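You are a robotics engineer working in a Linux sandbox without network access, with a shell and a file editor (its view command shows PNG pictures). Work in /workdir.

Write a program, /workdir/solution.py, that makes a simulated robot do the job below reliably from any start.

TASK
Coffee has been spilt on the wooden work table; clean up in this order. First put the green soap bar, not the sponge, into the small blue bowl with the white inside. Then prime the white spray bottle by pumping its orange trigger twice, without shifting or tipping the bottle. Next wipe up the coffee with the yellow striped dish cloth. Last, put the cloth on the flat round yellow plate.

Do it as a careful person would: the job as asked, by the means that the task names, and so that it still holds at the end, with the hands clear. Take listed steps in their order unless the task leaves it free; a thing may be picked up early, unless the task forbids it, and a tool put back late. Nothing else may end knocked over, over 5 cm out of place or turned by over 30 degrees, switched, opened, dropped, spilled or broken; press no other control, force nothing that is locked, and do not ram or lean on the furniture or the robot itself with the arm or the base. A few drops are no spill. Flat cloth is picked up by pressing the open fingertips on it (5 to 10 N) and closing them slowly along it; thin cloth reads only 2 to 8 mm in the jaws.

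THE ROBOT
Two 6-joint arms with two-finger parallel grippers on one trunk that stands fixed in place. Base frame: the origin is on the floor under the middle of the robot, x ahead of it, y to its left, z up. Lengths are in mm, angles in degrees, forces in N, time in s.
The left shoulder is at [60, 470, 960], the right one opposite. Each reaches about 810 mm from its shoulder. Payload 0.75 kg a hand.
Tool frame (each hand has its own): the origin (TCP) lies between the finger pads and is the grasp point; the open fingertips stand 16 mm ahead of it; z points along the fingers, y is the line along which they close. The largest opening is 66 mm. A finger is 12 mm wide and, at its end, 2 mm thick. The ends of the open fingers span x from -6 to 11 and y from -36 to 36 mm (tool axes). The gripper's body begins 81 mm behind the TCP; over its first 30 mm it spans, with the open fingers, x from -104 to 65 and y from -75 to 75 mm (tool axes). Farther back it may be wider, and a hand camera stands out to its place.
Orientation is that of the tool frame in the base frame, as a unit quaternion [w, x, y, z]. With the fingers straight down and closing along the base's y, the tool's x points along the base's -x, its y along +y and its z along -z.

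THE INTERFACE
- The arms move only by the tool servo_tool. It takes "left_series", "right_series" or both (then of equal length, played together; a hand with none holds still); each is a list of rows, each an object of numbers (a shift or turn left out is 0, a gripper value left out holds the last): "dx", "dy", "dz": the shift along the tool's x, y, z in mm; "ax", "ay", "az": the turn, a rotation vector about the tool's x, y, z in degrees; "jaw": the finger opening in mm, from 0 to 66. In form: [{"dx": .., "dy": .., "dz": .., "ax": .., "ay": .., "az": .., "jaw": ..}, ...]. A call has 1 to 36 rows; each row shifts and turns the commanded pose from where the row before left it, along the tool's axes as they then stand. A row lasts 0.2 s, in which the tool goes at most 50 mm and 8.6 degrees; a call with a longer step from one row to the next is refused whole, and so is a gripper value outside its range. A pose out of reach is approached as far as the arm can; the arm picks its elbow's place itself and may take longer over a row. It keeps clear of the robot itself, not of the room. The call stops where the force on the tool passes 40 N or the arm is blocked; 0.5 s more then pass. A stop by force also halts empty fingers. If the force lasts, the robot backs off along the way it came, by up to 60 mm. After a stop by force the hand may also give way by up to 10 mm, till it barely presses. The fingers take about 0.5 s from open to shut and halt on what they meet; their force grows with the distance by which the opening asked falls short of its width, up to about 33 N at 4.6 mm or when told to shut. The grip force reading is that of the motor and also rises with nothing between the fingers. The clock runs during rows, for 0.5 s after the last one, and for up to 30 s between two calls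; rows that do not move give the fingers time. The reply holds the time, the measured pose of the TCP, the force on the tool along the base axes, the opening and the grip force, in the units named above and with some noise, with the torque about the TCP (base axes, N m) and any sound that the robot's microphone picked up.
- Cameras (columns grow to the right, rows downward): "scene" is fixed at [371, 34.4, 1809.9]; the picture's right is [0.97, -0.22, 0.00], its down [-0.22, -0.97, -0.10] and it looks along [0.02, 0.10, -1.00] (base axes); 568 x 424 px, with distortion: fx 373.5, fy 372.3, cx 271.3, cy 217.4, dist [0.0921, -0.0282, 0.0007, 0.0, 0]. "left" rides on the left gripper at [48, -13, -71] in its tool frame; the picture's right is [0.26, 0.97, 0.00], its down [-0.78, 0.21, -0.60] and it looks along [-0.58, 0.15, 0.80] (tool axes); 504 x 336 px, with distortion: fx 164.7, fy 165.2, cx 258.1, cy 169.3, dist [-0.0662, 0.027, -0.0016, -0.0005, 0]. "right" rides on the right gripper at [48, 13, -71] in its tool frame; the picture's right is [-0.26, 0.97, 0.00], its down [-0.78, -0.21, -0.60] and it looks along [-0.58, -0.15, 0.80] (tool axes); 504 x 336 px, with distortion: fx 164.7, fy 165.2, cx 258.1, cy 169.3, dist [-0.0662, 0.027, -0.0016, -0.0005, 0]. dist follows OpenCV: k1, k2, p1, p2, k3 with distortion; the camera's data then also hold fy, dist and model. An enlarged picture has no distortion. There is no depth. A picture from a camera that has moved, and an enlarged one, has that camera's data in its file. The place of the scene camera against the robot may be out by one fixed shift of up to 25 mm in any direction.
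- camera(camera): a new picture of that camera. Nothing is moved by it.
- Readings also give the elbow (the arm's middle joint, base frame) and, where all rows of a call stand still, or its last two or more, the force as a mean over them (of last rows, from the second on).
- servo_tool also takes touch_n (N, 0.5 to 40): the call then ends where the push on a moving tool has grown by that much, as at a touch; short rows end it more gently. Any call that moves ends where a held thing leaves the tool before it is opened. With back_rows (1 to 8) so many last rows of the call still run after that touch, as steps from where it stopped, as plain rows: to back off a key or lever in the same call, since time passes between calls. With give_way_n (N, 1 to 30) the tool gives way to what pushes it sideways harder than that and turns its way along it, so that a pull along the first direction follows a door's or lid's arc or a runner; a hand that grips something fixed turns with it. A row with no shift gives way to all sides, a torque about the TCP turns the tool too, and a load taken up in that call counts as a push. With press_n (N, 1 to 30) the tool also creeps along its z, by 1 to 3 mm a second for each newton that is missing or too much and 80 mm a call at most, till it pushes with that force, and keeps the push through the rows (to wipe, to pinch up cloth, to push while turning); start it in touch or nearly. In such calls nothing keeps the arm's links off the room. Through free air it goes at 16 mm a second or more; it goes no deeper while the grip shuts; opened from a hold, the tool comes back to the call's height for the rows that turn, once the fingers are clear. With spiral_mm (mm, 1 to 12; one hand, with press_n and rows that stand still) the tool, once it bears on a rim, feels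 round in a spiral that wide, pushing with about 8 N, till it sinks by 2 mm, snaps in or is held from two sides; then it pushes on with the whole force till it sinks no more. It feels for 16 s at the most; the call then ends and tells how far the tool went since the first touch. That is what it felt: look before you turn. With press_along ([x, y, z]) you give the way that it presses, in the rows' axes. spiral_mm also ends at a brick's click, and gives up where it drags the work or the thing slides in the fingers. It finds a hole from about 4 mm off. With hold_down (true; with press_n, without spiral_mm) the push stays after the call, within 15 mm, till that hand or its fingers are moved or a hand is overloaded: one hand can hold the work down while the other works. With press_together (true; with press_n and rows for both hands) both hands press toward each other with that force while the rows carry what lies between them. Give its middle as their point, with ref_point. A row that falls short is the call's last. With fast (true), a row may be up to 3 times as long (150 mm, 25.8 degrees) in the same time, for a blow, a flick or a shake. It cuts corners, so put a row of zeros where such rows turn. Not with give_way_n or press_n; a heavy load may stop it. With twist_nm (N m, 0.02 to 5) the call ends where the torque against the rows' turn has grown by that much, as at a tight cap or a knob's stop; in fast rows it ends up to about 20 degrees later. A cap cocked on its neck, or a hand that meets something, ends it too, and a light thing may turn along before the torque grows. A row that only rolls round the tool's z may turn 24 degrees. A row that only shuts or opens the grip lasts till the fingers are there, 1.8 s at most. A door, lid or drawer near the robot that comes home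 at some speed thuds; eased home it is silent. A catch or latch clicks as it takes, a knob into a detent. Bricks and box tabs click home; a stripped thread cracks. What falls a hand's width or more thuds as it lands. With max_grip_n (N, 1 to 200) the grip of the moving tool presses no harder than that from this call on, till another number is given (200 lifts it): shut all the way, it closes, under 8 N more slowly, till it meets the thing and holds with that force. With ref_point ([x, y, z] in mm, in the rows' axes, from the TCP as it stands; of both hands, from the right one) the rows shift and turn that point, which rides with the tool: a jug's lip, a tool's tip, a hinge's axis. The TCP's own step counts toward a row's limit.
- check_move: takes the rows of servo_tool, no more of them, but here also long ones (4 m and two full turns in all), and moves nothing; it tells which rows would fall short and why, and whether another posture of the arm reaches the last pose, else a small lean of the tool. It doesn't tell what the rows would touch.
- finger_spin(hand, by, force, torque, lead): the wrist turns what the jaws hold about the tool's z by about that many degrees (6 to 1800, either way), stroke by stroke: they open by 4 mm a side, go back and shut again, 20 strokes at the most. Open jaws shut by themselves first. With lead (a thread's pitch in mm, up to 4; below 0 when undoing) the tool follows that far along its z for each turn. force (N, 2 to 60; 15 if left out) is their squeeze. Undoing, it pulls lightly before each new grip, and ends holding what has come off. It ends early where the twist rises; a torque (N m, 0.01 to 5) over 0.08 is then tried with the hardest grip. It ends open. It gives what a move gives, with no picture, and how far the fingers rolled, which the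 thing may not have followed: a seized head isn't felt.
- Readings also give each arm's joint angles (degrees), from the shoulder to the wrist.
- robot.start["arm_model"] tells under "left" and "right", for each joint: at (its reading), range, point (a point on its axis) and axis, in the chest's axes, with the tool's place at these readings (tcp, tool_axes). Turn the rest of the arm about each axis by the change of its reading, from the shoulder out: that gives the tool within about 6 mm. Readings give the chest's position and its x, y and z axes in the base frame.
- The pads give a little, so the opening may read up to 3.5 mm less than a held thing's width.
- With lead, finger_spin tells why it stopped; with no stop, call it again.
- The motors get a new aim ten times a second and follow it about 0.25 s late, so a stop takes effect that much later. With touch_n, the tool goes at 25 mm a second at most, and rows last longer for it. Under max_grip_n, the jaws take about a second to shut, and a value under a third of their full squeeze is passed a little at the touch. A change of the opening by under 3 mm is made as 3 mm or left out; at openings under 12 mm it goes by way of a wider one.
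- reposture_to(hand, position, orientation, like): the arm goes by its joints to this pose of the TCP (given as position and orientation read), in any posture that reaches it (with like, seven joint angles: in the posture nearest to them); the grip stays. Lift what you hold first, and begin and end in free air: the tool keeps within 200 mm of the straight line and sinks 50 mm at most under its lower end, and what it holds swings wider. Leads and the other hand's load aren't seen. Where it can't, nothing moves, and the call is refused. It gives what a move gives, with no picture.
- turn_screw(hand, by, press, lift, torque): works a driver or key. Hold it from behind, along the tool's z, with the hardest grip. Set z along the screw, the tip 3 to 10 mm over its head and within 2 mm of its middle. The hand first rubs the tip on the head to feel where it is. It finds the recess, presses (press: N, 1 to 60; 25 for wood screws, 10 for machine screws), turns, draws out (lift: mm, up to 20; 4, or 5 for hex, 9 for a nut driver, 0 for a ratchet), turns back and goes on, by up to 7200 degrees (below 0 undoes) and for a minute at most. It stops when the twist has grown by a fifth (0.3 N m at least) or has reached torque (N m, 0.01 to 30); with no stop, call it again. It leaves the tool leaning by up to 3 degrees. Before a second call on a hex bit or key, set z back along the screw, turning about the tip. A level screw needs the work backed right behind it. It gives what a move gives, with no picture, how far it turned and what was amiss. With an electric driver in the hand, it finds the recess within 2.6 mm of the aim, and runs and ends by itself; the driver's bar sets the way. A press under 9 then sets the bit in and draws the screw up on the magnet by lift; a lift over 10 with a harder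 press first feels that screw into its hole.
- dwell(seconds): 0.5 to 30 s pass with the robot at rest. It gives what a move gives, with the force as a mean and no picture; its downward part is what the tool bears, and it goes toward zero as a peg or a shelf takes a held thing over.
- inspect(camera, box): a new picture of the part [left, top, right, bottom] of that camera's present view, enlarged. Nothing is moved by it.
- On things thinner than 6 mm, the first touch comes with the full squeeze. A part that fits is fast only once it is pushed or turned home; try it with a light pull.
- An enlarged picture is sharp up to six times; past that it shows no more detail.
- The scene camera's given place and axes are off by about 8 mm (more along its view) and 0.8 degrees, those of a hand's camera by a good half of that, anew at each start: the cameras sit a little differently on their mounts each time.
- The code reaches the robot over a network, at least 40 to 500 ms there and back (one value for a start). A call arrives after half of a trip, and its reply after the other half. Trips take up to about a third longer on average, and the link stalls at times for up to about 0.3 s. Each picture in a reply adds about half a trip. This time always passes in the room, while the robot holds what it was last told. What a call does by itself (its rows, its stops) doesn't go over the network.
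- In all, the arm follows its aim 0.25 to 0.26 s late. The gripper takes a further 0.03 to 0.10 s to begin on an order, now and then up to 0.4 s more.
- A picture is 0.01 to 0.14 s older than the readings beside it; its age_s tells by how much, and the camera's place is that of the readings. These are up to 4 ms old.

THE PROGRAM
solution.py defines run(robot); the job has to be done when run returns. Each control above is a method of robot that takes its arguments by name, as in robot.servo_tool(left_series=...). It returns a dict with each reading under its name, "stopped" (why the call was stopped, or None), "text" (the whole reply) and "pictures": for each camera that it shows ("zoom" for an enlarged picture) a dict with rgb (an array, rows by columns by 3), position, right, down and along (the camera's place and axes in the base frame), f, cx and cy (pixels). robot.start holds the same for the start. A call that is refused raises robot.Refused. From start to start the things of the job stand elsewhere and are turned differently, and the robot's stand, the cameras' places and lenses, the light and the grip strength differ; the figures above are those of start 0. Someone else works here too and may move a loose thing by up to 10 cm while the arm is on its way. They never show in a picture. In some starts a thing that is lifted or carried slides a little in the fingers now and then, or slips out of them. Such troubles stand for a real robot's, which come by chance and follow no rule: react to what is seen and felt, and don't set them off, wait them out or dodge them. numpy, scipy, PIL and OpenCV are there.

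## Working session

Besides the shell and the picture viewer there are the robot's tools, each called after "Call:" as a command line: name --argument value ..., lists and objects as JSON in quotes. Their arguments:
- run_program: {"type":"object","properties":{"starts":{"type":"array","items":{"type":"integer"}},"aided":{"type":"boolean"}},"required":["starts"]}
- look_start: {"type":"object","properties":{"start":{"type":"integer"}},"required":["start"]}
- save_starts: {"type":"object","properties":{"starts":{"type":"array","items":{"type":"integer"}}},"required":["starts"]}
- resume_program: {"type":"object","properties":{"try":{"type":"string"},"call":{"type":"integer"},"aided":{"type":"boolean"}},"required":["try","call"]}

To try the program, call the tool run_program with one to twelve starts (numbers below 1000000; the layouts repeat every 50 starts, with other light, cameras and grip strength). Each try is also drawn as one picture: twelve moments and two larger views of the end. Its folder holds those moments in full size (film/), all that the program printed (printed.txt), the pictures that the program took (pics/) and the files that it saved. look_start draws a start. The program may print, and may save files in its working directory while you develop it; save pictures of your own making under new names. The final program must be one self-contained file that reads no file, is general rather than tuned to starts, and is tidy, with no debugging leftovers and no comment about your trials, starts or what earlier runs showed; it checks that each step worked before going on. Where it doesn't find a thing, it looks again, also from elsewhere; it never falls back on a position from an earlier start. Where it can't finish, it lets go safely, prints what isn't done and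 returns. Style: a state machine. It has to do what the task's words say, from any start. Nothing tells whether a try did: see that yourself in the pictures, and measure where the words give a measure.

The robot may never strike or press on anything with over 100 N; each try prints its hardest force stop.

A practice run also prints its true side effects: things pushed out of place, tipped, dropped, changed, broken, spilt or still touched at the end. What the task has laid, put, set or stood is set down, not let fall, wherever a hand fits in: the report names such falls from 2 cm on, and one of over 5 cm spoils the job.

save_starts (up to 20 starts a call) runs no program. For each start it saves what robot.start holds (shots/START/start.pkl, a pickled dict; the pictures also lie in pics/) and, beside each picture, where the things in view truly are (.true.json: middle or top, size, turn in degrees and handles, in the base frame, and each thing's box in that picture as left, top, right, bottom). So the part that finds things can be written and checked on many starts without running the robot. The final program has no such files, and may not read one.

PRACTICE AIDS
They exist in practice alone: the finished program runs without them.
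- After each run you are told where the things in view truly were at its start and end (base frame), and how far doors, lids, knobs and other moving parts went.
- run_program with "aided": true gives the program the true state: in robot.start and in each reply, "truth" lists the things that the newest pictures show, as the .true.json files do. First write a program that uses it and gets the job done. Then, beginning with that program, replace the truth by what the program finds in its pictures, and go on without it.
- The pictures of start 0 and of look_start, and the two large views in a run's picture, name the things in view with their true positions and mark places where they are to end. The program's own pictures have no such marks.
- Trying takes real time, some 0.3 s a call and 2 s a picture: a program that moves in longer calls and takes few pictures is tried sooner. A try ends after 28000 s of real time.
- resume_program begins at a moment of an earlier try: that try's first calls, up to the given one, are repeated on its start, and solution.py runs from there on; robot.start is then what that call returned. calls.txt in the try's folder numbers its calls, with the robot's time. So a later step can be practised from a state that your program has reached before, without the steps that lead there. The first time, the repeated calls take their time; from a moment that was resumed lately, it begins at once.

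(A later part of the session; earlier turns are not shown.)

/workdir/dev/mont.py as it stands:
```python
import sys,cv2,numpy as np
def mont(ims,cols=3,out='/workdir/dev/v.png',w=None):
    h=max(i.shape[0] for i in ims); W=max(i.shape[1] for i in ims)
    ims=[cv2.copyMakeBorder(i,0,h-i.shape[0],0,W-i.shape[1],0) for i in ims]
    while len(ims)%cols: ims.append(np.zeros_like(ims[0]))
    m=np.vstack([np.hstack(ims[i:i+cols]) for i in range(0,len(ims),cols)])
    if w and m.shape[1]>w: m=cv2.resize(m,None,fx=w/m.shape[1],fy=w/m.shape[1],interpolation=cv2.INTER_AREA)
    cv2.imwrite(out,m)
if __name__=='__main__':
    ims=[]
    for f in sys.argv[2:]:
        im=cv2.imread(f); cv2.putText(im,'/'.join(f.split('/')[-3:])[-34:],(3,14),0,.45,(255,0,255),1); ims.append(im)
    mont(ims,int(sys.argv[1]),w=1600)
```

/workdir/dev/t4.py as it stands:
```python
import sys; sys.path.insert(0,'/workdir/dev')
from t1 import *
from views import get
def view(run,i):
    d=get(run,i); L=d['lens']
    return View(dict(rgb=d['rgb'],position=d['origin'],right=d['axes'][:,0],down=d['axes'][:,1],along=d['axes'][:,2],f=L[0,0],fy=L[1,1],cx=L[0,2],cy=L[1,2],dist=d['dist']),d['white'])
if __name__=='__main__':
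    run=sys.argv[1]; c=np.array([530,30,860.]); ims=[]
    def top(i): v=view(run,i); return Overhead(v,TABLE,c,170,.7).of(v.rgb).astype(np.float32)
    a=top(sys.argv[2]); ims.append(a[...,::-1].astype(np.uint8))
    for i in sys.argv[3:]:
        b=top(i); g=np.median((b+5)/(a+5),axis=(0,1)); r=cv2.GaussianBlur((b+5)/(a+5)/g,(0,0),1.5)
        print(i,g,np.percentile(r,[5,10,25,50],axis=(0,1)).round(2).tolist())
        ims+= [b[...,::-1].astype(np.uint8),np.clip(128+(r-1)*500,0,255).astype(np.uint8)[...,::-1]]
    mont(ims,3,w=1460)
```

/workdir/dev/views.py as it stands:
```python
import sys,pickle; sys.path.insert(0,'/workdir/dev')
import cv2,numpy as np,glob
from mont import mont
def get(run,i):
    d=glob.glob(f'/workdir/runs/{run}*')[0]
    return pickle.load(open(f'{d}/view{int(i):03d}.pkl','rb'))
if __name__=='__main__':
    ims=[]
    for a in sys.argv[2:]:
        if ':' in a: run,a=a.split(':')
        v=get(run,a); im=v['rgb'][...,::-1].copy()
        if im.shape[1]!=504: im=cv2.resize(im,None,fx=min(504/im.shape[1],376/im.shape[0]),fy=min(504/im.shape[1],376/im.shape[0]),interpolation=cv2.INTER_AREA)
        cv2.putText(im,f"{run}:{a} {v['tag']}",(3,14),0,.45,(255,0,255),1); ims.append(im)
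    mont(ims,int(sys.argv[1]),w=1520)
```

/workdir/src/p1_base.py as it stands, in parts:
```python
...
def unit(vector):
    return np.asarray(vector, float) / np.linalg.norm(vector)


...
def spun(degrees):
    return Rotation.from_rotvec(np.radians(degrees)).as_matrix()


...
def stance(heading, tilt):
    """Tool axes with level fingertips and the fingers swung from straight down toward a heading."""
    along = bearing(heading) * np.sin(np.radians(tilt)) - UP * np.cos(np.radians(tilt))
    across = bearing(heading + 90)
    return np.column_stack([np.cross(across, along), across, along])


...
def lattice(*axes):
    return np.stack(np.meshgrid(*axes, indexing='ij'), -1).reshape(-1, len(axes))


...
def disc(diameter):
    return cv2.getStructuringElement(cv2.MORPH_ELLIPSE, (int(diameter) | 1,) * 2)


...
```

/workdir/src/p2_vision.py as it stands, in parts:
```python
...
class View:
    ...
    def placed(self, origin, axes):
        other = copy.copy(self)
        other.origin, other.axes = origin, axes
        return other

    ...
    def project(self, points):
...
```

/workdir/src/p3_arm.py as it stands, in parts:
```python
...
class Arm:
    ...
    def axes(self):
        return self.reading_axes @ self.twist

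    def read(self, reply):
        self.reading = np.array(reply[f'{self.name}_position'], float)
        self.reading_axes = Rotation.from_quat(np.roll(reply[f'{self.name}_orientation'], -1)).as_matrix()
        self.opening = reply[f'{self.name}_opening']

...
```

```bash
cd /workdir; grep -v "bottle \[" runs/021_start9/log.txt | cut -c1-175 | sed -n '/take_soap\/set_jaw/,/prime/p' | grep -v "truth" | head -32; echo ...; grep -v "truth\|bottle \[" runs/021_start9/log.txt | cut -c1-175 | sed -n '/carry_cloth/,$p' | head -26
```

```text
  31.6 #19 l take_soap/set_jaw P=[518.2 257.  895.4] e=[ 0.7 -0.8  6.7] F=[ 3. -1.  9.] q=[ 19  29  82  15  63 -78] j=54.3 
  33.3 #20 l take_soap/move_by P=[514.9 258.4 924.7] e=[ -2.6   0.6 -19. ] F=[ 2. -1. -8.] q=[ 19  28  77  14  71 -75] j=54.9 
  34.6 #21 l put_soap/move P=[514.8 258.3 928. ] e=[0. 0. 0.] F=[ 9. -2.  4.] q=[ 19  28  77  14  72 -75] j=0.0 STOP stopped in row 1 (left hand): the held thing left the tool
  36.5 #22 l recover/set_jaw P=[514.8 258.7 927.7] e=[ 0.   0.4 -0.3] F=[-5.  2. -3.] q=[ 19  28  77  14  72 -75] j=65.9 
  38.0 #23 l recover/park/move_by P=[514.7 267.5 983.3] e=[ -1.7   0.5 -17. ] F=[ 1. -2. -8.] q=[ 18  27  68  13  84 -74] j=65.9 
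  41.3 #24 l recover/park/travel/move P=[ 170.3  232.7 1016.5] e=[ 0.3 -2.3 -3.5] F=[  6. -12.   3.] q=[ 67 -18 118  -3  81   2] j=65.9 
  42.8 #25 r recover/set_jaw P=[ 169.9 -235.1 1016.3] e=[-0.1 -0.1 -3.7] F=[ 0. -0. -1.] q=[ 65 -18 117   0  82   0] j=65.9 
  42.8    scene v6
  42.8    find_plate [520. 263. 879.] yaw 0 [0.88]
  42.8    find_bowl [440.  69. 921.] yaw 0 [0.72]
  42.8    find_cloth [ 505.5 -226.9  868. ] n=5727 depth=52 []
  42.8    find_soap [513. 263. 900.] yaw 90 [0.44]
  47.7 #27 l take_soap/travel/move P=[ 511.7  288.6 1010.9] e=[-1.3  1.6  3.9] F=[-18.   4.  -6.] q=[ 16  20  73  14  80 -76] j=65.9 
  47.7    look v7  shift=[ 1.4 -6.5  3. ] twist=[ 1.5 -0.4 -0.5] P=[ 511.8  288.3 1012.7] level=1.0 mount=[ 46.9 -10.2 -73.6] 0.94 white=[216. 211. 207.]
  47.7    find_soap [512. 265. 900.] yaw 88 [0.6]
  50.5 #29 l take_soap/trim P=[515.8 278.5 974.1] e=[2.  1.5 9.7] F=[2. 0. 6.] q=[ 17  23  76  14  75 -78] j=65.9 
  50.5    look v8  shift=[ 1.9 -5.4  2.5] twist=[ 1.8 -0.6 -0.5] P=[516.3 279.6 973.6] level=0.2 mount=[ 46.9 -10.2 -73.6] 0.94 white=[224. 219. 213.]
  50.5    find_soap [511.5 264.  900. ] yaw 90 [0.59]
  53.1 #31 l take_soap/trim P=[510.3 270.4 944.8] e=[ 0.8  0.7 10.4] F=[1. 1. 6.] q=[ 18  23  81  14  69 -77] j=65.9 
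  53.1    look v9  shift=[ 0.5 -5.8  1.3] twist=[ 1.4 -0.6 -0.5] P=[508.9 270.  943.6] level=0.7 mount=[ 46.9 -10.2 -73.6] 0.94 white=[214.  209.  206.5]
  53.1    find_soap [511.  263.5 900. ] yaw 88 [0.59]
  55.5 #33 l take_soap/trim P=[508.8 265.8 922.9] e=[-1.5  0.5  6.6] F=[-17.   6.  -2.] q=[ 18  26  81  14  69 -78] j=65.9 
  55.5    look v10  shift=[ 1.4 -6.   1.9] twist=[ 1.6 -0.4 -0.5] P=[509.7 265.6 923.5] level=-1.1 mount=[ 46.9 -10.2 -73.6] 0.94 white=[235.5 231.  228. ]
  55.5    find_soap [510.5 262.5 900. ] yaw 89 [0.53]
  57.9 #35 l take_soap/trim P=[513.5 261.9 918.2] e=[1.5 0.4 9.6] F=[3. 0. 6.] q=[ 19  26  82  15  66 -78] j=65.9 
  59.0 #36 l take_soap/trim P=[510.6 259.1 905.6] e=[1.7 0.1 9.7] F=[2. 0. 7.] q=[ 19  27  83  15  64 -78] j=65.9 
  60.1 #37 l take_soap/trim P=[511.4 257.5 895.3] e=[2.7 0.9 9.1] F=[2. 0. 6.] q=[ 19  28  84  15  63 -78] j=65.9 
  61.8 #38 l take_soap/set_jaw P=[511.4 257.3 895. ] e=[2.7 0.7 8.8] F=[3. 1. 8.] q=[ 19  28  84  15  63 -78] j=54.3 
  63.5 #39 l take_soap/move_by P=[504.9 258.4 923.8] e=[ -3.8   1.8 -17.4] F=[  2.  -0. -10.] q=[ 20  27  80  14  71 -76] j=54.3 
  65.2 #40 l put_soap/move P=[503.3 259.  969.3] e=[ -1.6   0.6 -17.6] F=[  0.  -0. -10.] q=[ 20  26  73  13  80 -73] j=54.3 
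  68.3 #41 l put_soap/travel/move P=[439.9  71.7 986.6] e=[-0.1  2.7  2.7] F=[-15.  16.  -8.] q=[ 45  28  65   2  72 -17] j=54.3 
  68.3    look v11  shift=[ 1.2 -4.3 -2.5] twist=[ 0.6  1.  -0.4] P=[439.7  73.4 982.2] level=1.7 mount=[ 46.9 -10.2 -73.6] 0.94 white=[194. 185. 176.]
...
 207.0 #122 r carry_cloth/move_by P=[ 481.7 -237.5  996.5] e=[  0.5  -1.7 -25.4] F=[ 0. -2. -9.] q=[ 39  11  92 -24  55  43] j=2.9 
 210.5 #123 r hand_over/travel/move P=[ 438.4  -13.6 1045.5] e=[  1.2  -2.7 -11.1] F=[-16. -16.  -7.] q=[ 46  23  72  26  44 -42] j=2.9 
 210.5    look v23 NOFIX shift=[  1.3 -20.6  -3.5] twist=[0.6 3.2 5.7] P=[ 438.4  -13.6 1045.5] level=0.3 mount=[ 46.   12.3 -72.5] 0.99 white=[250. 247. 242.]
 214.1 #125 l hand_over/travel/move P=[ 449.2  115.1 1094.6] e=[-2.7  1.1  3.7] F=[-16.   8.  -7.] q=[ 30  14  76  40  67 -70] j=65.7 
 214.1    look v24  shift=[-5.1 -7.7 -2.6] twist=[ 0.6 -0.3  0.4] P=[ 438.5  108.3 1092.5] level=2.9 mount=[ 46.9 -10.2 -73.6] 0.94 white=[193. 187. 182.]
 217.0 #127 l hand_over/move P=[ 449.9   87.7 1087.6] e=[-2.   0.9  9.4] F=[ 1. -1.  6.] q=[ 26  16  84  66  61 -89] j=65.7 
 218.6 #128 l hand_over/trim P=[ 452.9   57.6 1058. ] e=[-0.9  3.3  4.1] F=[-14.   9.  -1.] q=[ 30  21  83  68  57 -90] j=65.7 
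 218.6    look v25  shift=[  0.2 -10.1   1.9] twist=[ 1.3 -0.5 -0.1] P=[ 458.2   55.2 1062.5] level=-1.3 mount=[ 46.9 -10.2 -73.6] 0.94 white=[199. 192. 185.]
 220.9 #130 l hand_over/trim P=[ 452.7   33.9 1055.5] e=[-0.1  3.   5.8] F=[-8.  7.  2.] q=[ 32  22  82  69  53 -90] j=65.7 
 220.9    look v26  shift=[ 3.3 -1.5  5.5] twist=[ 2.2 -1.3 -1.1] P=[ 455.8   42.5 1059.1] level=-1.9 mount=[ 46.9 -10.2 -73.6] 0.94 white=[187. 178. 170.]
 223.4 #132 l hand_over/trim P=[ 449.8   24.2 1048.4] e=[-2.2  3.8  5.6] F=[-12.  11.  -1.] q=[ 35  23  82  68  50 -91] j=65.7 
 223.4    look v27 NOFIX shift=[ 3.3 -1.5  5.5] twist=[ 2.2 -1.3 -1.1] P=[ 449.8   24.2 1048.4] level=0.3 mount=[ 46.9 -10.2 -73.6] 0.94 white=[167. 133.  98.]
 226.3 #134 l hand_over/set_jaw P=[ 448.9   22.5 1048.1] e=[-3.1  2.1  5.3] F=[-10.   9.  -1.] q=[ 35  24  82  68  50 -91] j=9.7 
 226.3    look v28 NOFIX shift=[ 3.3 -1.5  5.5] twist=[ 2.2 -1.3 -1.1] P=[ 448.9   22.5 1048.1] level=0.6 mount=[ 46.9 -10.2 -73.6] 0.94 white=[185. 176. 147.]
 233.4 #136 r hand_over/set_jaw P=[ 440.2  -13.4 1045. ] e=[  3.   -2.5 -11.6] F=[3. 1. 4.] q=[ 46  24  71  26  44 -43] j=4.0 
 235.2 #137 l hand_over/move_by P=[ 425.3   45.7 1051.4] e=[0. 0. 0.] F=[-13.  10.  -4.] q=[ 34  20  87  69  55 -93] j=13.9 STOP stopped in row 6 (left hand): the force on the
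 237.2 #138 r recover/set_jaw P=[ 415.5    8.2 1048.3] e=[-21.7  19.1  -8.3] F=[-1.  1. -1.] q=[ 48  24  71  28  44 -43] j=7.4 
 238.6 #139 r recover/park/travel/move P=[ 381.7  -17.8 1049.8] e=[0. 0. 0.] F=[-11. -12.  -6.] q=[ 50  17  79  23  45 -37] j=3.2 STOP stopped in row 4 (right hand): the force
 244.9 #140 r recover/set_jaw P=[ 383.4  -15.9 1050.1] e=[1.7 1.9 0.3] F=[-0. -1.  1.] q=[ 50  17  79  23  45 -38] j=4.2 
 246.2 #141 r recover/park/travel/move P=[ 356.1  -34.3 1052.4] e=[0. 0. 0.] F=[ -9. -13.  -6.] q=[ 52  12  84  19  46 -33] j=3.0 STOP stopped in row 4 (right hand): the force
 253.1 #142 r recover/set_jaw P=[ 358.   -32.9 1052.7] e=[1.9 1.4 0.3] F=[-4. -8. -4.] q=[ 52  13  84  19  47 -33] j=4.2 
 254.4 #143 r recover/park/travel/move P=[ 333.2  -48.4 1055.1] e=[0. 0. 0.] F=[ -9. -11.  -7.] q=[ 54   8  88  16  48 -29] j=3.0 STOP stopped in row 3 (right hand): the force
 261.2 #144 r recover/set_jaw P=[ 335.4  -47.4 1055.8] e=[2.2 1.  0.7] F=[-6. -6. -6.] q=[ 54   9  87  16  48 -29] j=4.6 
 262.5 #145 r recover/park/travel/move P=[ 310.6  -61.3 1056.5] e=[0. 0. 0.] F=[-9. -9. -6.] q=[ 56   5  91  14  50 -25] j=3.0 STOP stopped in row 3 (right hand): the force on
 269.3 #146 r recover/set_jaw P=[ 313.4  -59.5 1057.8] e=[2.8 1.8 1.3] F=[-6. -7. -6.] q=[ 56   5  91  14  50 -25] j=5.1 
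 270.6 #147 r recover/park/travel/move P=[ 290.8  -72.1 1058.3] e=[0. 0. 0.] F=[-6. -9. -7.] q=[ 57   2  94  12  52 -22] j=3.0 STOP stopped in row 3 (right hand): the force on
```

```bash
cd /workdir && grep -v "truth" runs/021_start32/log.txt | cut -c1-230 | sed -n '/take_soap\/set_jaw/,/recover/p' | head; echo; grep -v "truth" runs/021_start15/log.txt | cut -c1-175 | sed -n '/put_cloth/,/lay_down/p' | head
```

```text
  30.9 #18 l take_soap/set_jaw P=[569.1 248.7 896.6] e=[ 1.6  4.2 -0.3] F=[12. -3. 10.] q=[ 17  41  60  15  76 -73] j=54.3 
  32.6 #19 l take_soap/move_by P=[566.4 248.  928.6] e=[ -1.1   3.5 -23.3] F=[-6.  3. -8.] q=[ 17  41  53  15  84 -70] j=54.3 
  34.1 #20 l put_soap/move P=[566.1 249.9 981.2] e=[-0.3  1.9 -5.6] F=[-22.   7.  -7.] q=[ 17  42  42  14  95 -67] j=54.3 
  36.4 #21 l put_soap/travel/move P=[483.5 150.6 958.1] e=[  0.9   2.2 -24.4] F=[ 22. -13.   1.] q=[ 32  29  68   9  76 -33] j=54.3 
  38.4 #22 l put_soap/travel/move P=[479.   51.3 974.9] e=[-0.   4.3 -8.9] F=[-20.  19. -10.] q=[44 39 48  1 79  2] j=54.3 
  38.4    look v6  shift=[ -0.8 -15.6   2.3] twist=[-0.4 -1.9  4.1] P=[478.5  50.2 977.6] level=0.1 mount=[ 49.6 -13.6 -74.8] 0.94 white=[237. 221. 207.]
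  38.4    find_bowl [479.  48. 921.] yaw 0 [0.44]
  38.4    find_soap [466.8  68.  981.8] yaw 36 [0.38]
  41.3 #24 l put_soap/lay_down/trim P=[492.4  30.1 964.4] e=[ 1.7  4.2 -9.3] F=[-23.  23.  -8.] q=[44 49 33  1 85  3] j=54.3 
  42.3 #25 l put_soap/lay_down/trim P=[492.2  29.2 943.5] e=[  3.1   3.2 -18.7] F=[ 21. -20.   8.] q=[44 48 38  1 81  3] j=54.5 

 188.3 #112 l put_cloth/travel/move P=[ 450.9  385.8 1057.6] e=[-2.9 -1.7 -2.4] F=[-9.  1. -6.] q=[  2  -2  96  24  69 -53] j=3.4 
 188.3    look v24  shift=[-11.   10.9  -7.3] twist=[-2.3  3.6  3.4] P=[ 456.   387.7 1058.4] level=1.8 mount=[ 43.  -16.1 -73. ] 0.96 white=[224. 220. 212.]
 188.3    find_plate [521. 343. 879.] yaw 0 [0.17]
 191.5 #114 l put_cloth/travel/move P=[ 514.5  350.2 1060.2] e=[-2.6  1.5  0.2] F=[-18.   2.  -8.] q=[  6  12  78  24  73 -50] j=3.4 
 191.5    look v25 NOFIX shift=[-11.   10.9  -7.3] twist=[-2.3  3.6  3.4] P=[ 514.5  350.2 1060.2] level=-0.2 mount=[ 43.  -16.1 -73. ] 0.96 white=[236. 236. 236.]
 191.5    find_plate None [0.15]
 193.9 #116 r recover/set_jaw P=[ 170.  -234.4 1019.1] e=[ 0.   0.6 -0.9] F=[5. 6. 1.] q=[ 60 -19 117   1  80  -6] j=65.7 
 195.5 #117 l recover/travel/move P=[ 455.9  387.2 1050.9] e=[ 2.1 -0.3 -9.3] F=[17. -1.  5.] q=[  2   0  95  25  71 -53] j=3.4 
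 197.5 #118 l recover/lay_down/trim P=[452.3 386.9 948.6] e=[ 0.6 -0.9  6.5] F=[3. 1. 6.] q=[  2   3 112  31  50 -65] j=3.4 
```

```bash
cd /workdir && for s in 32 15 1; do grep "hand_over\|look" runs/021_start$s/log.txt | sed -n '/hand_over/,/set_jaw/p' | grep "look\|set_jaw" | cut -c1-105; echo; done; ls runs/021_start9/film | tr '\n' ' '; python3 dev/views.py 3 021_start9:24 25 26 021_start15:19 20 21 021_start1:19 20 21
```

```text
 168.7    look v18 NOFIX shift=[  1.2 -17.5  -2.2] twist=[0.3 2.2 1.3] P=[ 488.7  -14.9 1058.9] level=0.1
 173.2    look v19  shift=[ -3.3 -17.9  -3. ] twist=[-1.9 -0.3  4.4] P=[ 500.7  115.3 1102.1] level=1.3 m
 177.3    look v20 NOFIX shift=[ -3.3 -17.9  -3. ] twist=[-1.9 -0.3  4.4] P=[ 498.7   58.3 1088. ] level=
 179.1    look v21 NOFIX shift=[ -3.3 -17.9  -3. ] twist=[-1.9 -0.3  4.4] P=[ 501.7   32.2 1067.1] level=
 180.6    look v22 NOFIX shift=[ -3.3 -17.9  -3. ] twist=[-1.9 -0.3  4.4] P=[ 502.2   21.9 1061.8] level=
 182.9 #108 l hand_over/set_jaw P=[ 500.4   19.  1060.9] e=[-5.3  0.2  2. ] F=[-16.   8.   0.] q=[ 29  34
 185.7 #110 r hand_over/set_jaw P=[ 487.4  -12.3 1059.4] e=[-0.2 -1.4  2.8] F=[-17. -14.  -6.] q=[ 42  31
 194.1    look v24  shift=[ -4.4 -13.3  -0.1] twist=[-2.3 -1.6  4.4] P=[ 562.5  263.8 1056.8] level=1.2 m

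 163.1    look v18  shift=[-16.4   9.1  -1.4] twist=[1.  0.9 1.2] P=[ 353.7  -33.6 1052.3] level=0.4 moun
 166.8    look v19  shift=[-16.1   9.   -8.1] twist=[-0.2  3.7  2.8] P=[ 365.1  114.4 1080.1] level=-2.9 
 171.4    look v20 NOFIX shift=[-16.1   9.   -8.1] twist=[-0.2  3.7  2.8] P=[ 364.9   37.  1064.3] level=
 173.1    look v21 NOFIX shift=[-16.1   9.   -8.1] twist=[-0.2  3.7  2.8] P=[ 368.2   13.6 1061.2] level=
 174.7    look v22 NOFIX shift=[-16.1   9.   -8.1] twist=[-0.2  3.7  2.8] P=[ 367.3    3.8 1054.2] level=
 177.2 #107 l hand_over/set_jaw P=[ 369.1    4.  1054.6] e=[-0.2  1.8  0.6] F=[-6.  8.  1.] q=[ 42  18  9
 179.4 #109 r hand_over/set_jaw P=[ 355.9  -34.  1054.6] e=[ 0.  -2.6  0.9] F=[-2. -2.  0.] q=[ 47   8  9
 188.3    look v24  shift=[-11.   10.9  -7.3] twist=[-2.3  3.6  3.4] P=[ 456.   387.7 1058.4] level=1.8 m
 191.5    look v25 NOFIX shift=[-11.   10.9  -7.3] twist=[-2.3  3.6  3.4] P=[ 514.5  350.2 1060.2] level=

 171.8    look v18 NOFIX shift=[ 10.  -17.   -0.2] twist=[3.1 0.6 2.6] P=[ 481.8  -32.6 1060.7] level=0.4
 176.2    look v19  shift=[ 6.4 -9.7  8.1] twist=[ 1.5 -2.  -1.6] P=[ 483.2   80.  1105.5] level=2.3 moun
 181.1    look v20  shift=[13.6 -5.5  2.7] twist=[ 1.2 -3.  -0.9] P=[ 501.6   45.7 1072.3] level=0.5 moun
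 183.5    look v21 NOFIX shift=[13.6 -5.5  2.7] twist=[ 1.2 -3.  -0.9] P=[ 496.1   14.5 1069.3] level=0.3
 185.3    look v22  shift=[  4.7 -13.5  17.5] twist=[-0.  -1.3 -2.9] P=[ 486.4   -3.5 1078.8] level=-1.6 
 188.1 #107 l hand_over/set_jaw P=[ 483.8   -7.1 1079.7] e=[ -4.   -2.4 -11.1] F=[-19.  13.   1.] q=[ 35 
 190.7 #109 r hand_over/set_jaw P=[ 484.1  -32.1 1060.4] e=[ 1.2 -1.2  3.8] F=[-6. -7. -3.] q=[ 40  27  6
 200.6    look v24  shift=[ 6.7 -9.6  5.2] twist=[ 2.2 -1.5 -1.6] P=[ 573.   366.1 1044.5] level=-1.4 mou

00_0s.png 01_12s.png 02_32s.png 03_56s.png 04_79s.png 05_98s.png 06_118s.png 07_142s.png 08_176s.png 09_223s.png 10_269s.png 11_316s.png 
```

View /workdir/dev/v.png

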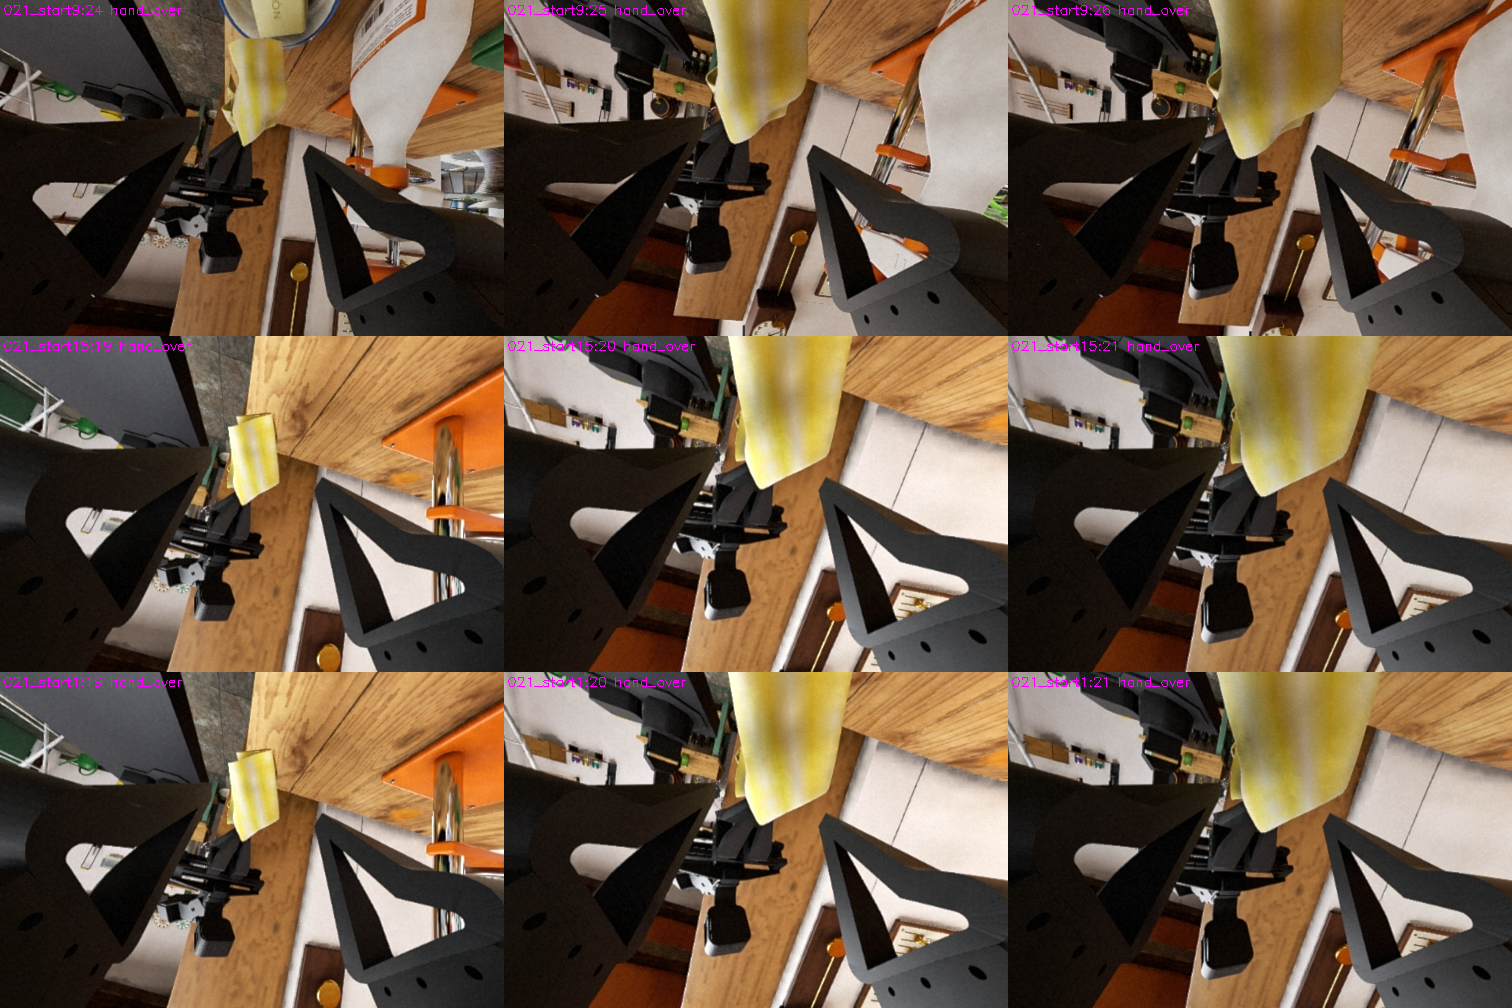

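```bash
cd /workdir && sed -i "s|d=glob.glob(f'/workdir/runs/{run}\*')\[0\]|d=sorted(glob.glob(f'/workdir/runs/{run}*'),key=len)[0]|" dev/views.py && python3 - <<'EOF'
import cv2,sys,glob
sys.path.insert(0,'dev')
from mont import mont
from views import get
im=cv2.imread('runs/021_start9/film/09_223s.png'); print(im.shape)
ims=[im]+[get(r,i)['rgb'][...,::-1].copy() for r,i in (('021_start9',27),('021_start9',28),('021_start15',22),('021_start15',23),('021_start1',23))]
ims[0]=cv2.resize(im,(504,378))
mont(ims,3,w=1520)
cv2.imwrite('dev/v2.png',im)
EOF
```

```text
(400, 640, 3)
```

View /workdir/dev/v.png

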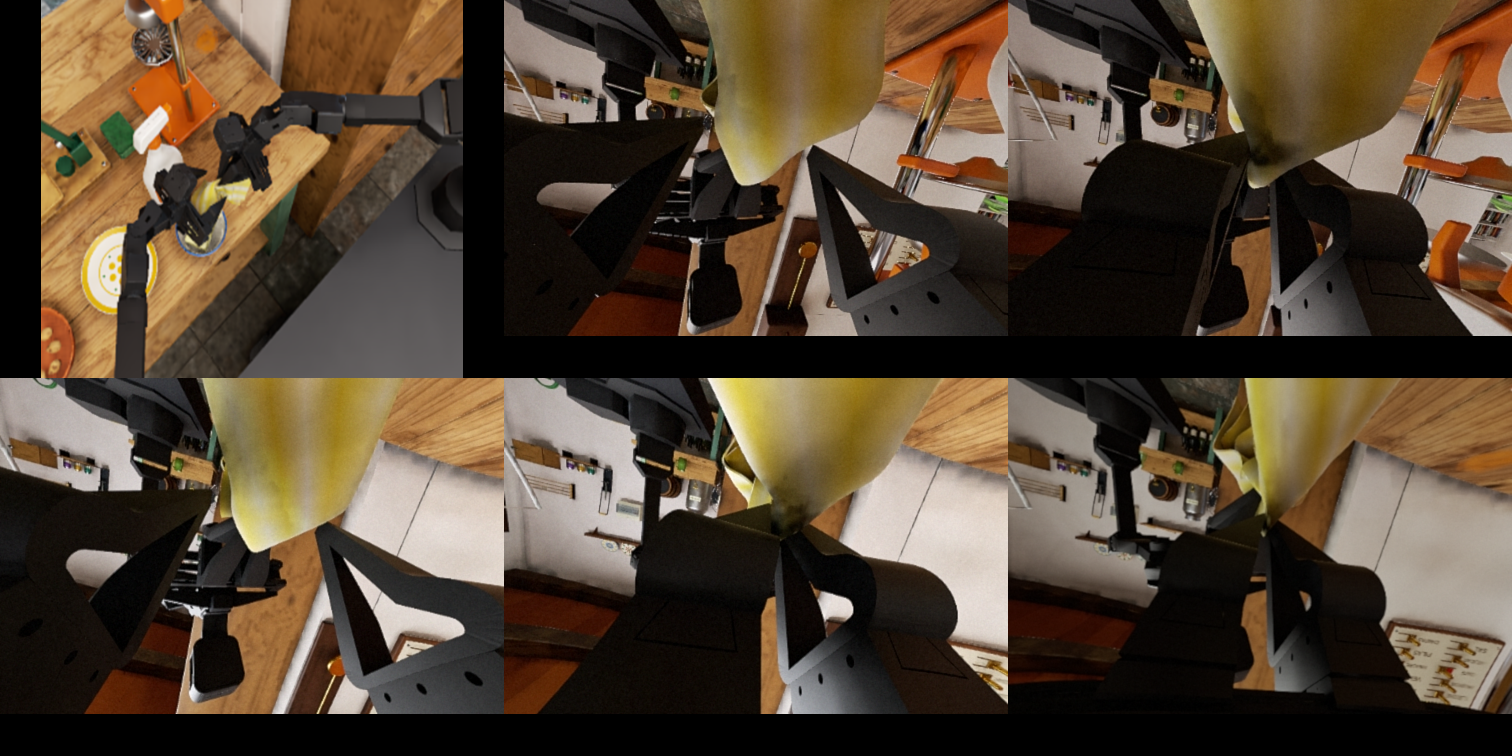

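```bash
cd /workdir && cat > dev/t8.py <<'EOF'
import sys,re; sys.path.insert(0,'/workdir/dev')
from t4 import *
M=np.column_stack([[.26,.97,0],[-.78,.21,-.6],[-.58,.15,.8]]); U,_,V=np.linalg.svd(M); M=U@V
def arr(l,k): return np.array(re.search(k+r'=\[([^\]]*)\]',l).group(1).split(),float)
def peak(v,near):
    m=(np.maximum(v.colours['yellow'],v.colours['soap'])>0.5).astype(np.uint8)
    m=cv2.morphologyEx(m,cv2.MORPH_CLOSE,disc(5)); m=cv2.morphologyEx(m,cv2.MORPH_OPEN,disc(3))
    n,lab=cv2.connectedComponents(m)
    u=v.project(near+lattice([-20,0,20],[0,20],[-10,-30,-50])).astype(int).clip(0,[503,335])
    k=np.bincount(lab[u[:,1],u[:,0]],minlength=2)[1:].argmax()+1
    px=np.argwhere(lab==k)[:,::-1].astype(float)
    flat=cv2.undistortPoints(px.reshape(-1,1,2),v.lens,v.distortion)[:,0]
    rays=np.c_[flat,np.ones(len(flat))]@v.axes.T; rays/=np.linalg.norm(rays,axis=1)[:,None]
    best=np.argsort(-rays[:,2])[:8]
    return unit(rays[best].mean(0)),px[best].mean(0),lab==k
ims=[]
for run in sys.argv[1:]:
    L=open(f'/workdir/runs/{run}/log.txt').read().split('\n')
    i0=[i for i,l in enumerate(L) if ' r hand_over/travel' in l][-1]; i1=[i for i,l in enumerate(L) if ' r hand_over/set_jaw' in l][0]
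    looks=[l for l in L[i0:i1] if ' look v' in l]; g=looks[0]; looks=looks[1:5]
    jaw=[l for l in L[i0:i1] if ' l hand_over/set_jaw' in l][0].split('j=')[1][:4]
    s0,t0=arr(looks[0],'shift'),spun(arr(looks[0],'twist')); A=[];b=[];vs=[]
    tip=arr(g,'P')+16.4*stance(70 if run>'017' else 90,45)[:,2]
    for l in looks:
        v=view(run,int(re.search(r'look v(\d+)',l).group(1))); R=v.axes@M.T@spun(arr(l,'twist')).T@t0; P=arr(l,'P')-arr(l,'shift')+s0
        v=v.placed(P+R@arr(l,'mount'),R@M); d,px,m=peak(v,tip); Q=np.eye(3)-np.outer(d,d); A.append(Q); b.append(Q@v.origin); vs.append((v,px,m))
    out=[]
    for k in (2,3,4):
        X=np.linalg.lstsq(np.vstack(A[:k]),np.hstack(b[:k]),rcond=None)[0]; out.append(R.T@(X-P))
    print(run,'jaw',jaw,'NOFIX' in g,'peak-tip',X-tip,'in tool',*out,'res',np.array([np.linalg.norm(v.project(X)-px) for v,px,m in vs]))
    for v,px,m in vs[:3]:
        im=v.rgb[...,::-1].copy(); im[m&~(cv2.erode(m.astype(np.uint8),disc(3))>0)]=(255,0,0); cv2.circle(im,tuple(px.astype(int).tolist()),3,(0,0,255),-1); ims.append(im[:220,150:370])
mont(ims,9,w=1800)
EOF
python3 dev/t8.py 016_start0 020_start15 020_start12 021_start32 021_start15 021_start1 021_start9
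```

```text
016_start0 jaw 2.8  False peak-tip [-4.7 12.3 25.5] in tool [-12.4  -3.5   9.7] [-12.1  -4.2   8.6] [-12.2  -4.4   9.2] res [2.2 0.2 1.4 1. ]
020_start15 jaw 4.7  True peak-tip [10.2 29.  19.4] in tool [ -2.1  -9.5 -12.7] [-2.8 -8.2 -8.6] [-4.8 -6.8 -1.2] res [5.4 3.2 2.3 5.4]
020_start12 jaw 2.0  False peak-tip [ 6.2 -6.2 44.4] in tool [-12.8 -15.4  23. ] [-13.2 -14.8  24.9] [-13.1 -14.5  25. ] res [3.6 2.6 2.  1.5]
021_start32 jaw 5.5  True peak-tip [-1.5  8.3 20.5] in tool [-15.2 -11.8  21.8] [-13.6 -11.3  15.7] [-12.9 -11.1  13.4] res [2.2 2.4 1.6 2.1]
021_start15 jaw 4.0  False peak-tip [ 3.1 25.2 24.7] in tool [-11.8  -8.5  -0.8] [-10.1  -7.2  -5.2] [-10.6  -6.6  -3.6] res [5.5 3.4 4.9 2.4]
021_start1 jaw 2.6  True peak-tip [-4.6  4.3 17. ] in tool [-4.9 -7.  17.7] [-4.8 -7.  17.3] [-4.8 -7.1 17.2] res [1.5 1.4 0.5 0.6]
021_start9 jaw 9.7  True peak-tip [-5.5 10.7 22.8] in tool [-19.9  -3.4   3.9] [-19.6  -3.9   2.8] [-19.2  -4.1   1.5] res [1.3 1.2 1.5 1.6]
```

View /workdir/dev/v.png

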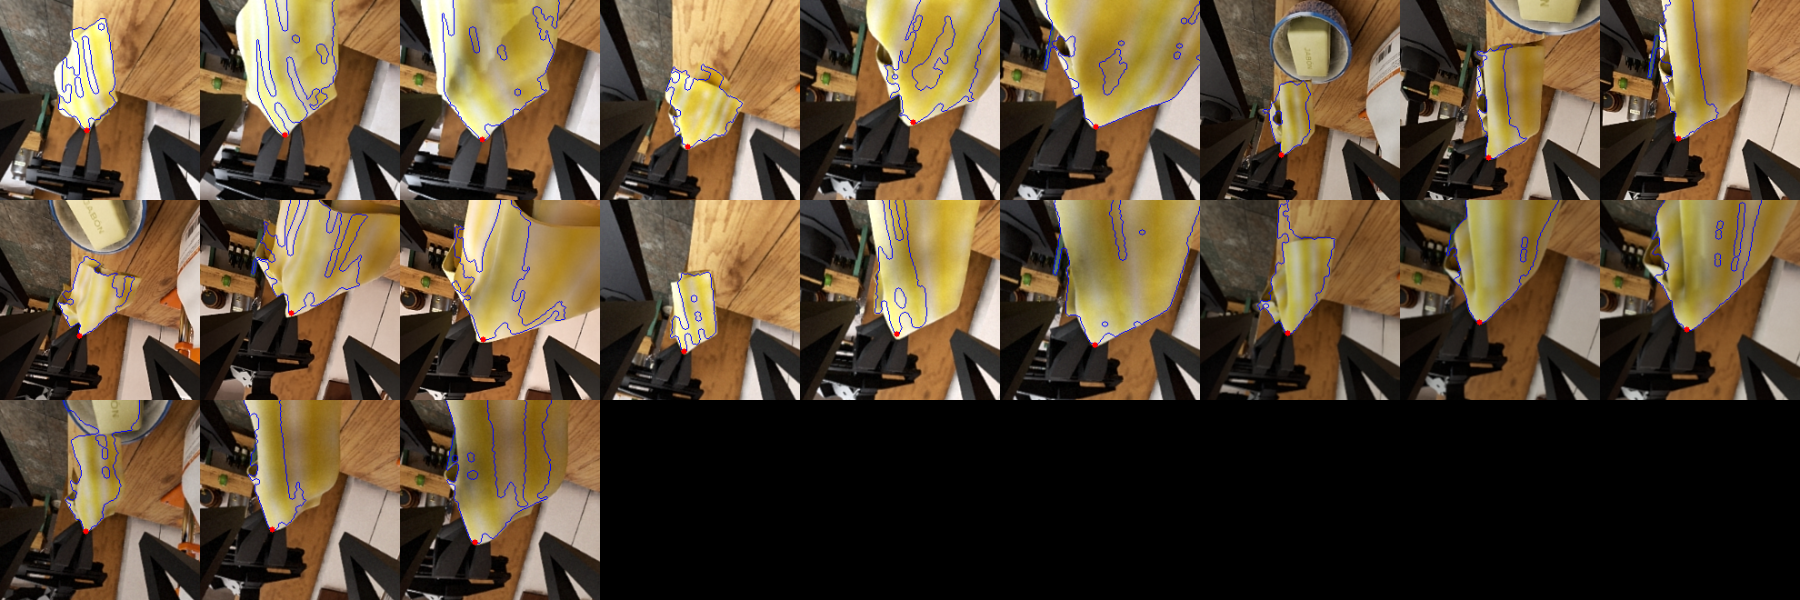

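```bash
cd /workdir && grep -v "truth" runs/021_start32/log.txt | cut -c1-200 | sed -n '/#25 /,/scene v/p' | head -14;  grep -h "truth" runs/021_start32/log.txt | cut -c1-130 | sed -n '6,9p'; echo; grep -v "truth" runs/020_start32/log.txt | cut -c1-150 | sed -n '/put_soap\/lay/,/scene v/p' | head -12; grep "wipe\|find_rem" runs/021_start1/log.txt | cut -c1-150
```

```text
  42.3 #25 l put_soap/lay_down/trim P=[492.2  29.2 943.5] e=[  3.1   3.2 -18.7] F=[ 21. -20.   8.] q=[44 48 38  1 81  3] j=54.5 
  43.4 #26 l put_soap/lay_down/trim P=[488.5  31.  935.1] e=[  0.9   3.9 -26.4] F=[ 21. -20.   4.] q=[44 48 39  0 81  3] j=54.3 
  44.5 #27 l put_soap/lay_down/touch_down/move_by P=[488.5  31.  931.8] e=[  0.9   3.9 -26.7] F=[ 21. -20.   3.] q=[44 48 40  0 80  3] j=54.3 
  45.5 #28 l put_soap/lay_down/touch_down/move_by P=[488.   31.3 929.3] e=[  0.4   4.2 -26.2] F=[ 14. -14.   0.] q=[44 48 41  0 80  3] j=54.3 
  46.6 #29 l put_soap/lay_down/touch_down/move_by P=[488.4  30.9 929.4] e=[  0.8   3.8 -23.1] F=[ 22. -21.   7.] q=[44 48 41  0 80  3] j=54.3 
  47.7 #30 l put_soap/lay_down/touch_down/move_by P=[488.2  31.2 929.3] e=[  0.6   4.1 -20.2] F=[ 22. -20.   8.] q=[44 47 42  0 79  3] j=54.3 
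  49.3 #31 l put_soap/lay_down/set_jaw P=[488.3  31.1 927.7] e=[  0.7   4.  -21.8] F=[ 4. -5. -1.] q=[44 47 42  0 78  3] j=66.0 
  51.4 #32 l put_soap/lay_down/move_by P=[ 484.4   31.4 1011.9] e=[0. 0. 0.] F=[ 3. -3.  2.] q=[45 54 14  0 99  4] j=66.0  left hand out of reach, approached as far as the arm can=row 6 (row 6: the ar
  52.9 #33 l recover/set_jaw P=[ 484.3   31.2 1008.3] e=[-0.1 -0.2 -3.6] F=[ 5. -4.  2.] q=[45 54 15  0 99  4] j=66.0 
  56.4 #34 l recover/park/travel/move P=[ 172.6  234.9 1017.5] e=[ 2.6 -0.1 -2.5] F=[  7. -11.   1.] q=[ 63 -19 118   0  83   2] j=66.0 
  57.9 #35 r recover/set_jaw P=[ 171.  -235.2 1019.4] e=[ 1.  -0.2 -0.6] F=[2. 3. 0.] q=[ 65 -18 117   0  82   0] j=66.0 
  57.9    scene v7
  24.8       truth l soap bar=[570.0, 270.0, 884.0]/-90.0/0 dish cloth=[560.0, -217.0, 862.0]// side plate=[570.0, 270.0, 869.0]/-
  38.4       truth l soap bar=[472.0, 68.0, 964.0]/-46.0/3 dish cloth=[560.0, -217.0, 862.0]// side plate=[570.0, 270.0, 869.0]/-9
  57.9       truth l soap bar=[480.0, 57.0, 910.0]/-43.0/16 dish cloth=[560.0, -217.0, 862.0]// side plate=[570.0, 270.0, 869.0]/-
  66.8       truth l soap bar=[480.0, 57.0, 910.0]/-43.0/16 dish cloth=[560.0, -217.0, 862.0]// side plate=[570.0, 270.0, 869.0]/-

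  40.8 #24 l put_soap/lay_down/trim P=[480.3  35.  964.6] e=[ 0.9  3.9 -8.8] F=[-22.  22.  -8.] q=[45 44 41  1 82  4] j=54.3 
  41.8 #25 l put_soap/lay_down/trim P=[480.7  34.1 952.4] e=[ 1.6  3.  -9.3] F=[ 9. -9.  7.] q=[45 44 44  1 79  4] j=54.3 
  42.9 #26 l put_soap/lay_down/trim P=[480.2  34.7 947.2] e=[ 1.9  2.7 -5. ] F=[ 7. -6.  8.] q=[45 44 45  1 79  4] j=54.3 
  44.2 #27 l put_soap/lay_down/touch_down/move_by P=[480.6  34.3 944.3] e=[ 2.3  2.3 -4.9] F=[ 4. -4.  6.] q=[45 44 45  1 78  4] j=54.3 
  45.2 #28 l put_soap/lay_down/touch_down/move_by P=[480.2  34.5 941.2] e=[ 1.9  2.5 -5. ] F=[-2.  2.  2.] q=[45 44 46  0 78  4] j=54.3 
  46.3 #29 l put_soap/lay_down/touch_down/move_by P=[480.6  34.5 939.4] e=[ 2.3  2.5 -3.8] F=[ 5. -4.  6.] q=[45 44 46  0 77  4] j=54.3 
  47.4 #30 l put_soap/lay_down/touch_down/move_by P=[481.1  33.8 936.5] e=[ 2.8  1.8 -3.7] F=[ 11. -10.  10.] q=[45 44 47  0 76  4] j=54.3 
  48.4 #31 l put_soap/lay_down/touch_down/move_by P=[482.4  32.4 935. ] e=[ 4.1  0.4 -2.2] F=[ 22. -20.  13.] q=[45 44 47  0 75  4] j=54.3 
  49.5 #32 l put_soap/lay_down/touch_down/move_by P=[482.6  32.3 934.8] e=[4.3 0.3 0.6] F=[ 17. -16.  12.] q=[45 44 48  0 75  4] j=54.3 
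  50.6 #33 l put_soap/lay_down/touch_down/move_by P=[483.5  31.8 933.7] e=[ 5.2 -0.2  2.5] F=[ 22. -21.  15.] q=[45 44 48  0 74  4] j=54.3 
  52.2 #34 l put_soap/lay_down/set_jaw P=[480.9  34.4 927.2] e=[ 2.6  2.4 -4. ] F=[-9.  8. -0.] q=[45 44 49  0 74  4] j=66.0 
  54.5 #35 l put_soap/lay_down/move_by P=[ 473.6   37.4 1038. ] e=[0. 0. 0.] F=[-2.  3.  1.] q=[ 45  50  15   0 101   4] j=66.0  left hand out of reac
 143.1 #84 r wipe/slide/move P=[582.6 -42.3 886.8] e=[ 3.   1.5 14.3] F=[-19. -16.   5.] q=[40 49 54  4 40 -5] j=3.2 
 145.6 #85 r wipe/slide/move P=[562.6  24.2 887.7] e=[ 6.5 -2.2 17.1] F=[-16. -20.   7.] q=[45 52 52  5 29 -6] j=3.2 
 148.2 #86 r wipe/slide/move P=[574.5 -28.6 886.5] e=[-5.1 15.2 14. ] F=[1. 7. 8.] q=[41 50 53  5 40 -5] j=3.2 
 149.7 #87 r wipe/slide/move P=[559.7 -40.5 886.4] e=[ 7.   2.7 13.2] F=[18. 15.  7.] q=[41 48 55  4 45 -5] j=3.2 
 152.4 #88 r wipe/slide/move P=[552.2  40.  887.6] e=[ 6.8 -3.  17. ] F=[-15. -18.   8.] q=[47 54 49  5 31 -6] j=3.2 
 155.2 #89 r wipe/slide/move P=[550.2 -28.6 886. ] e=[-2.5 14.6 12.8] F=[13. 17.  8.] q=[43 48 54  5 46 -5] j=3.2 
 157.3 #90 r wipe/slide/move P=[603.  -36.8 886.8] e=[-3.6  7.5 15.2] F=[-19. -14.   8.] q=[39 52 50  5 37 -5] j=3.2 
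 159.7 #91 r wipe/slide/move P=[580.2  11.4 887.5] e=[ 8.5 -4.8 16.9] F=[-14. -18.   8.] q=[44 53 50  5 30 -6] j=3.2 
 162.0 #92 r wipe/slide/move P=[601.  -28.1 887. ] e=[-5.6 16.2 15.4] F=[14. 18.  8.] q=[40 52 50  6 35 -6] j=3.2 
 165.1 #93 r wipe/slide/move P=[ 579.1 -131.   882.7] e=[ 0.4 11.8  9.5] F=[15. 14.  7.] q=[ 40  41  67 -22  46  48] j=2.9 
 165.1    find_remains 0 []
```

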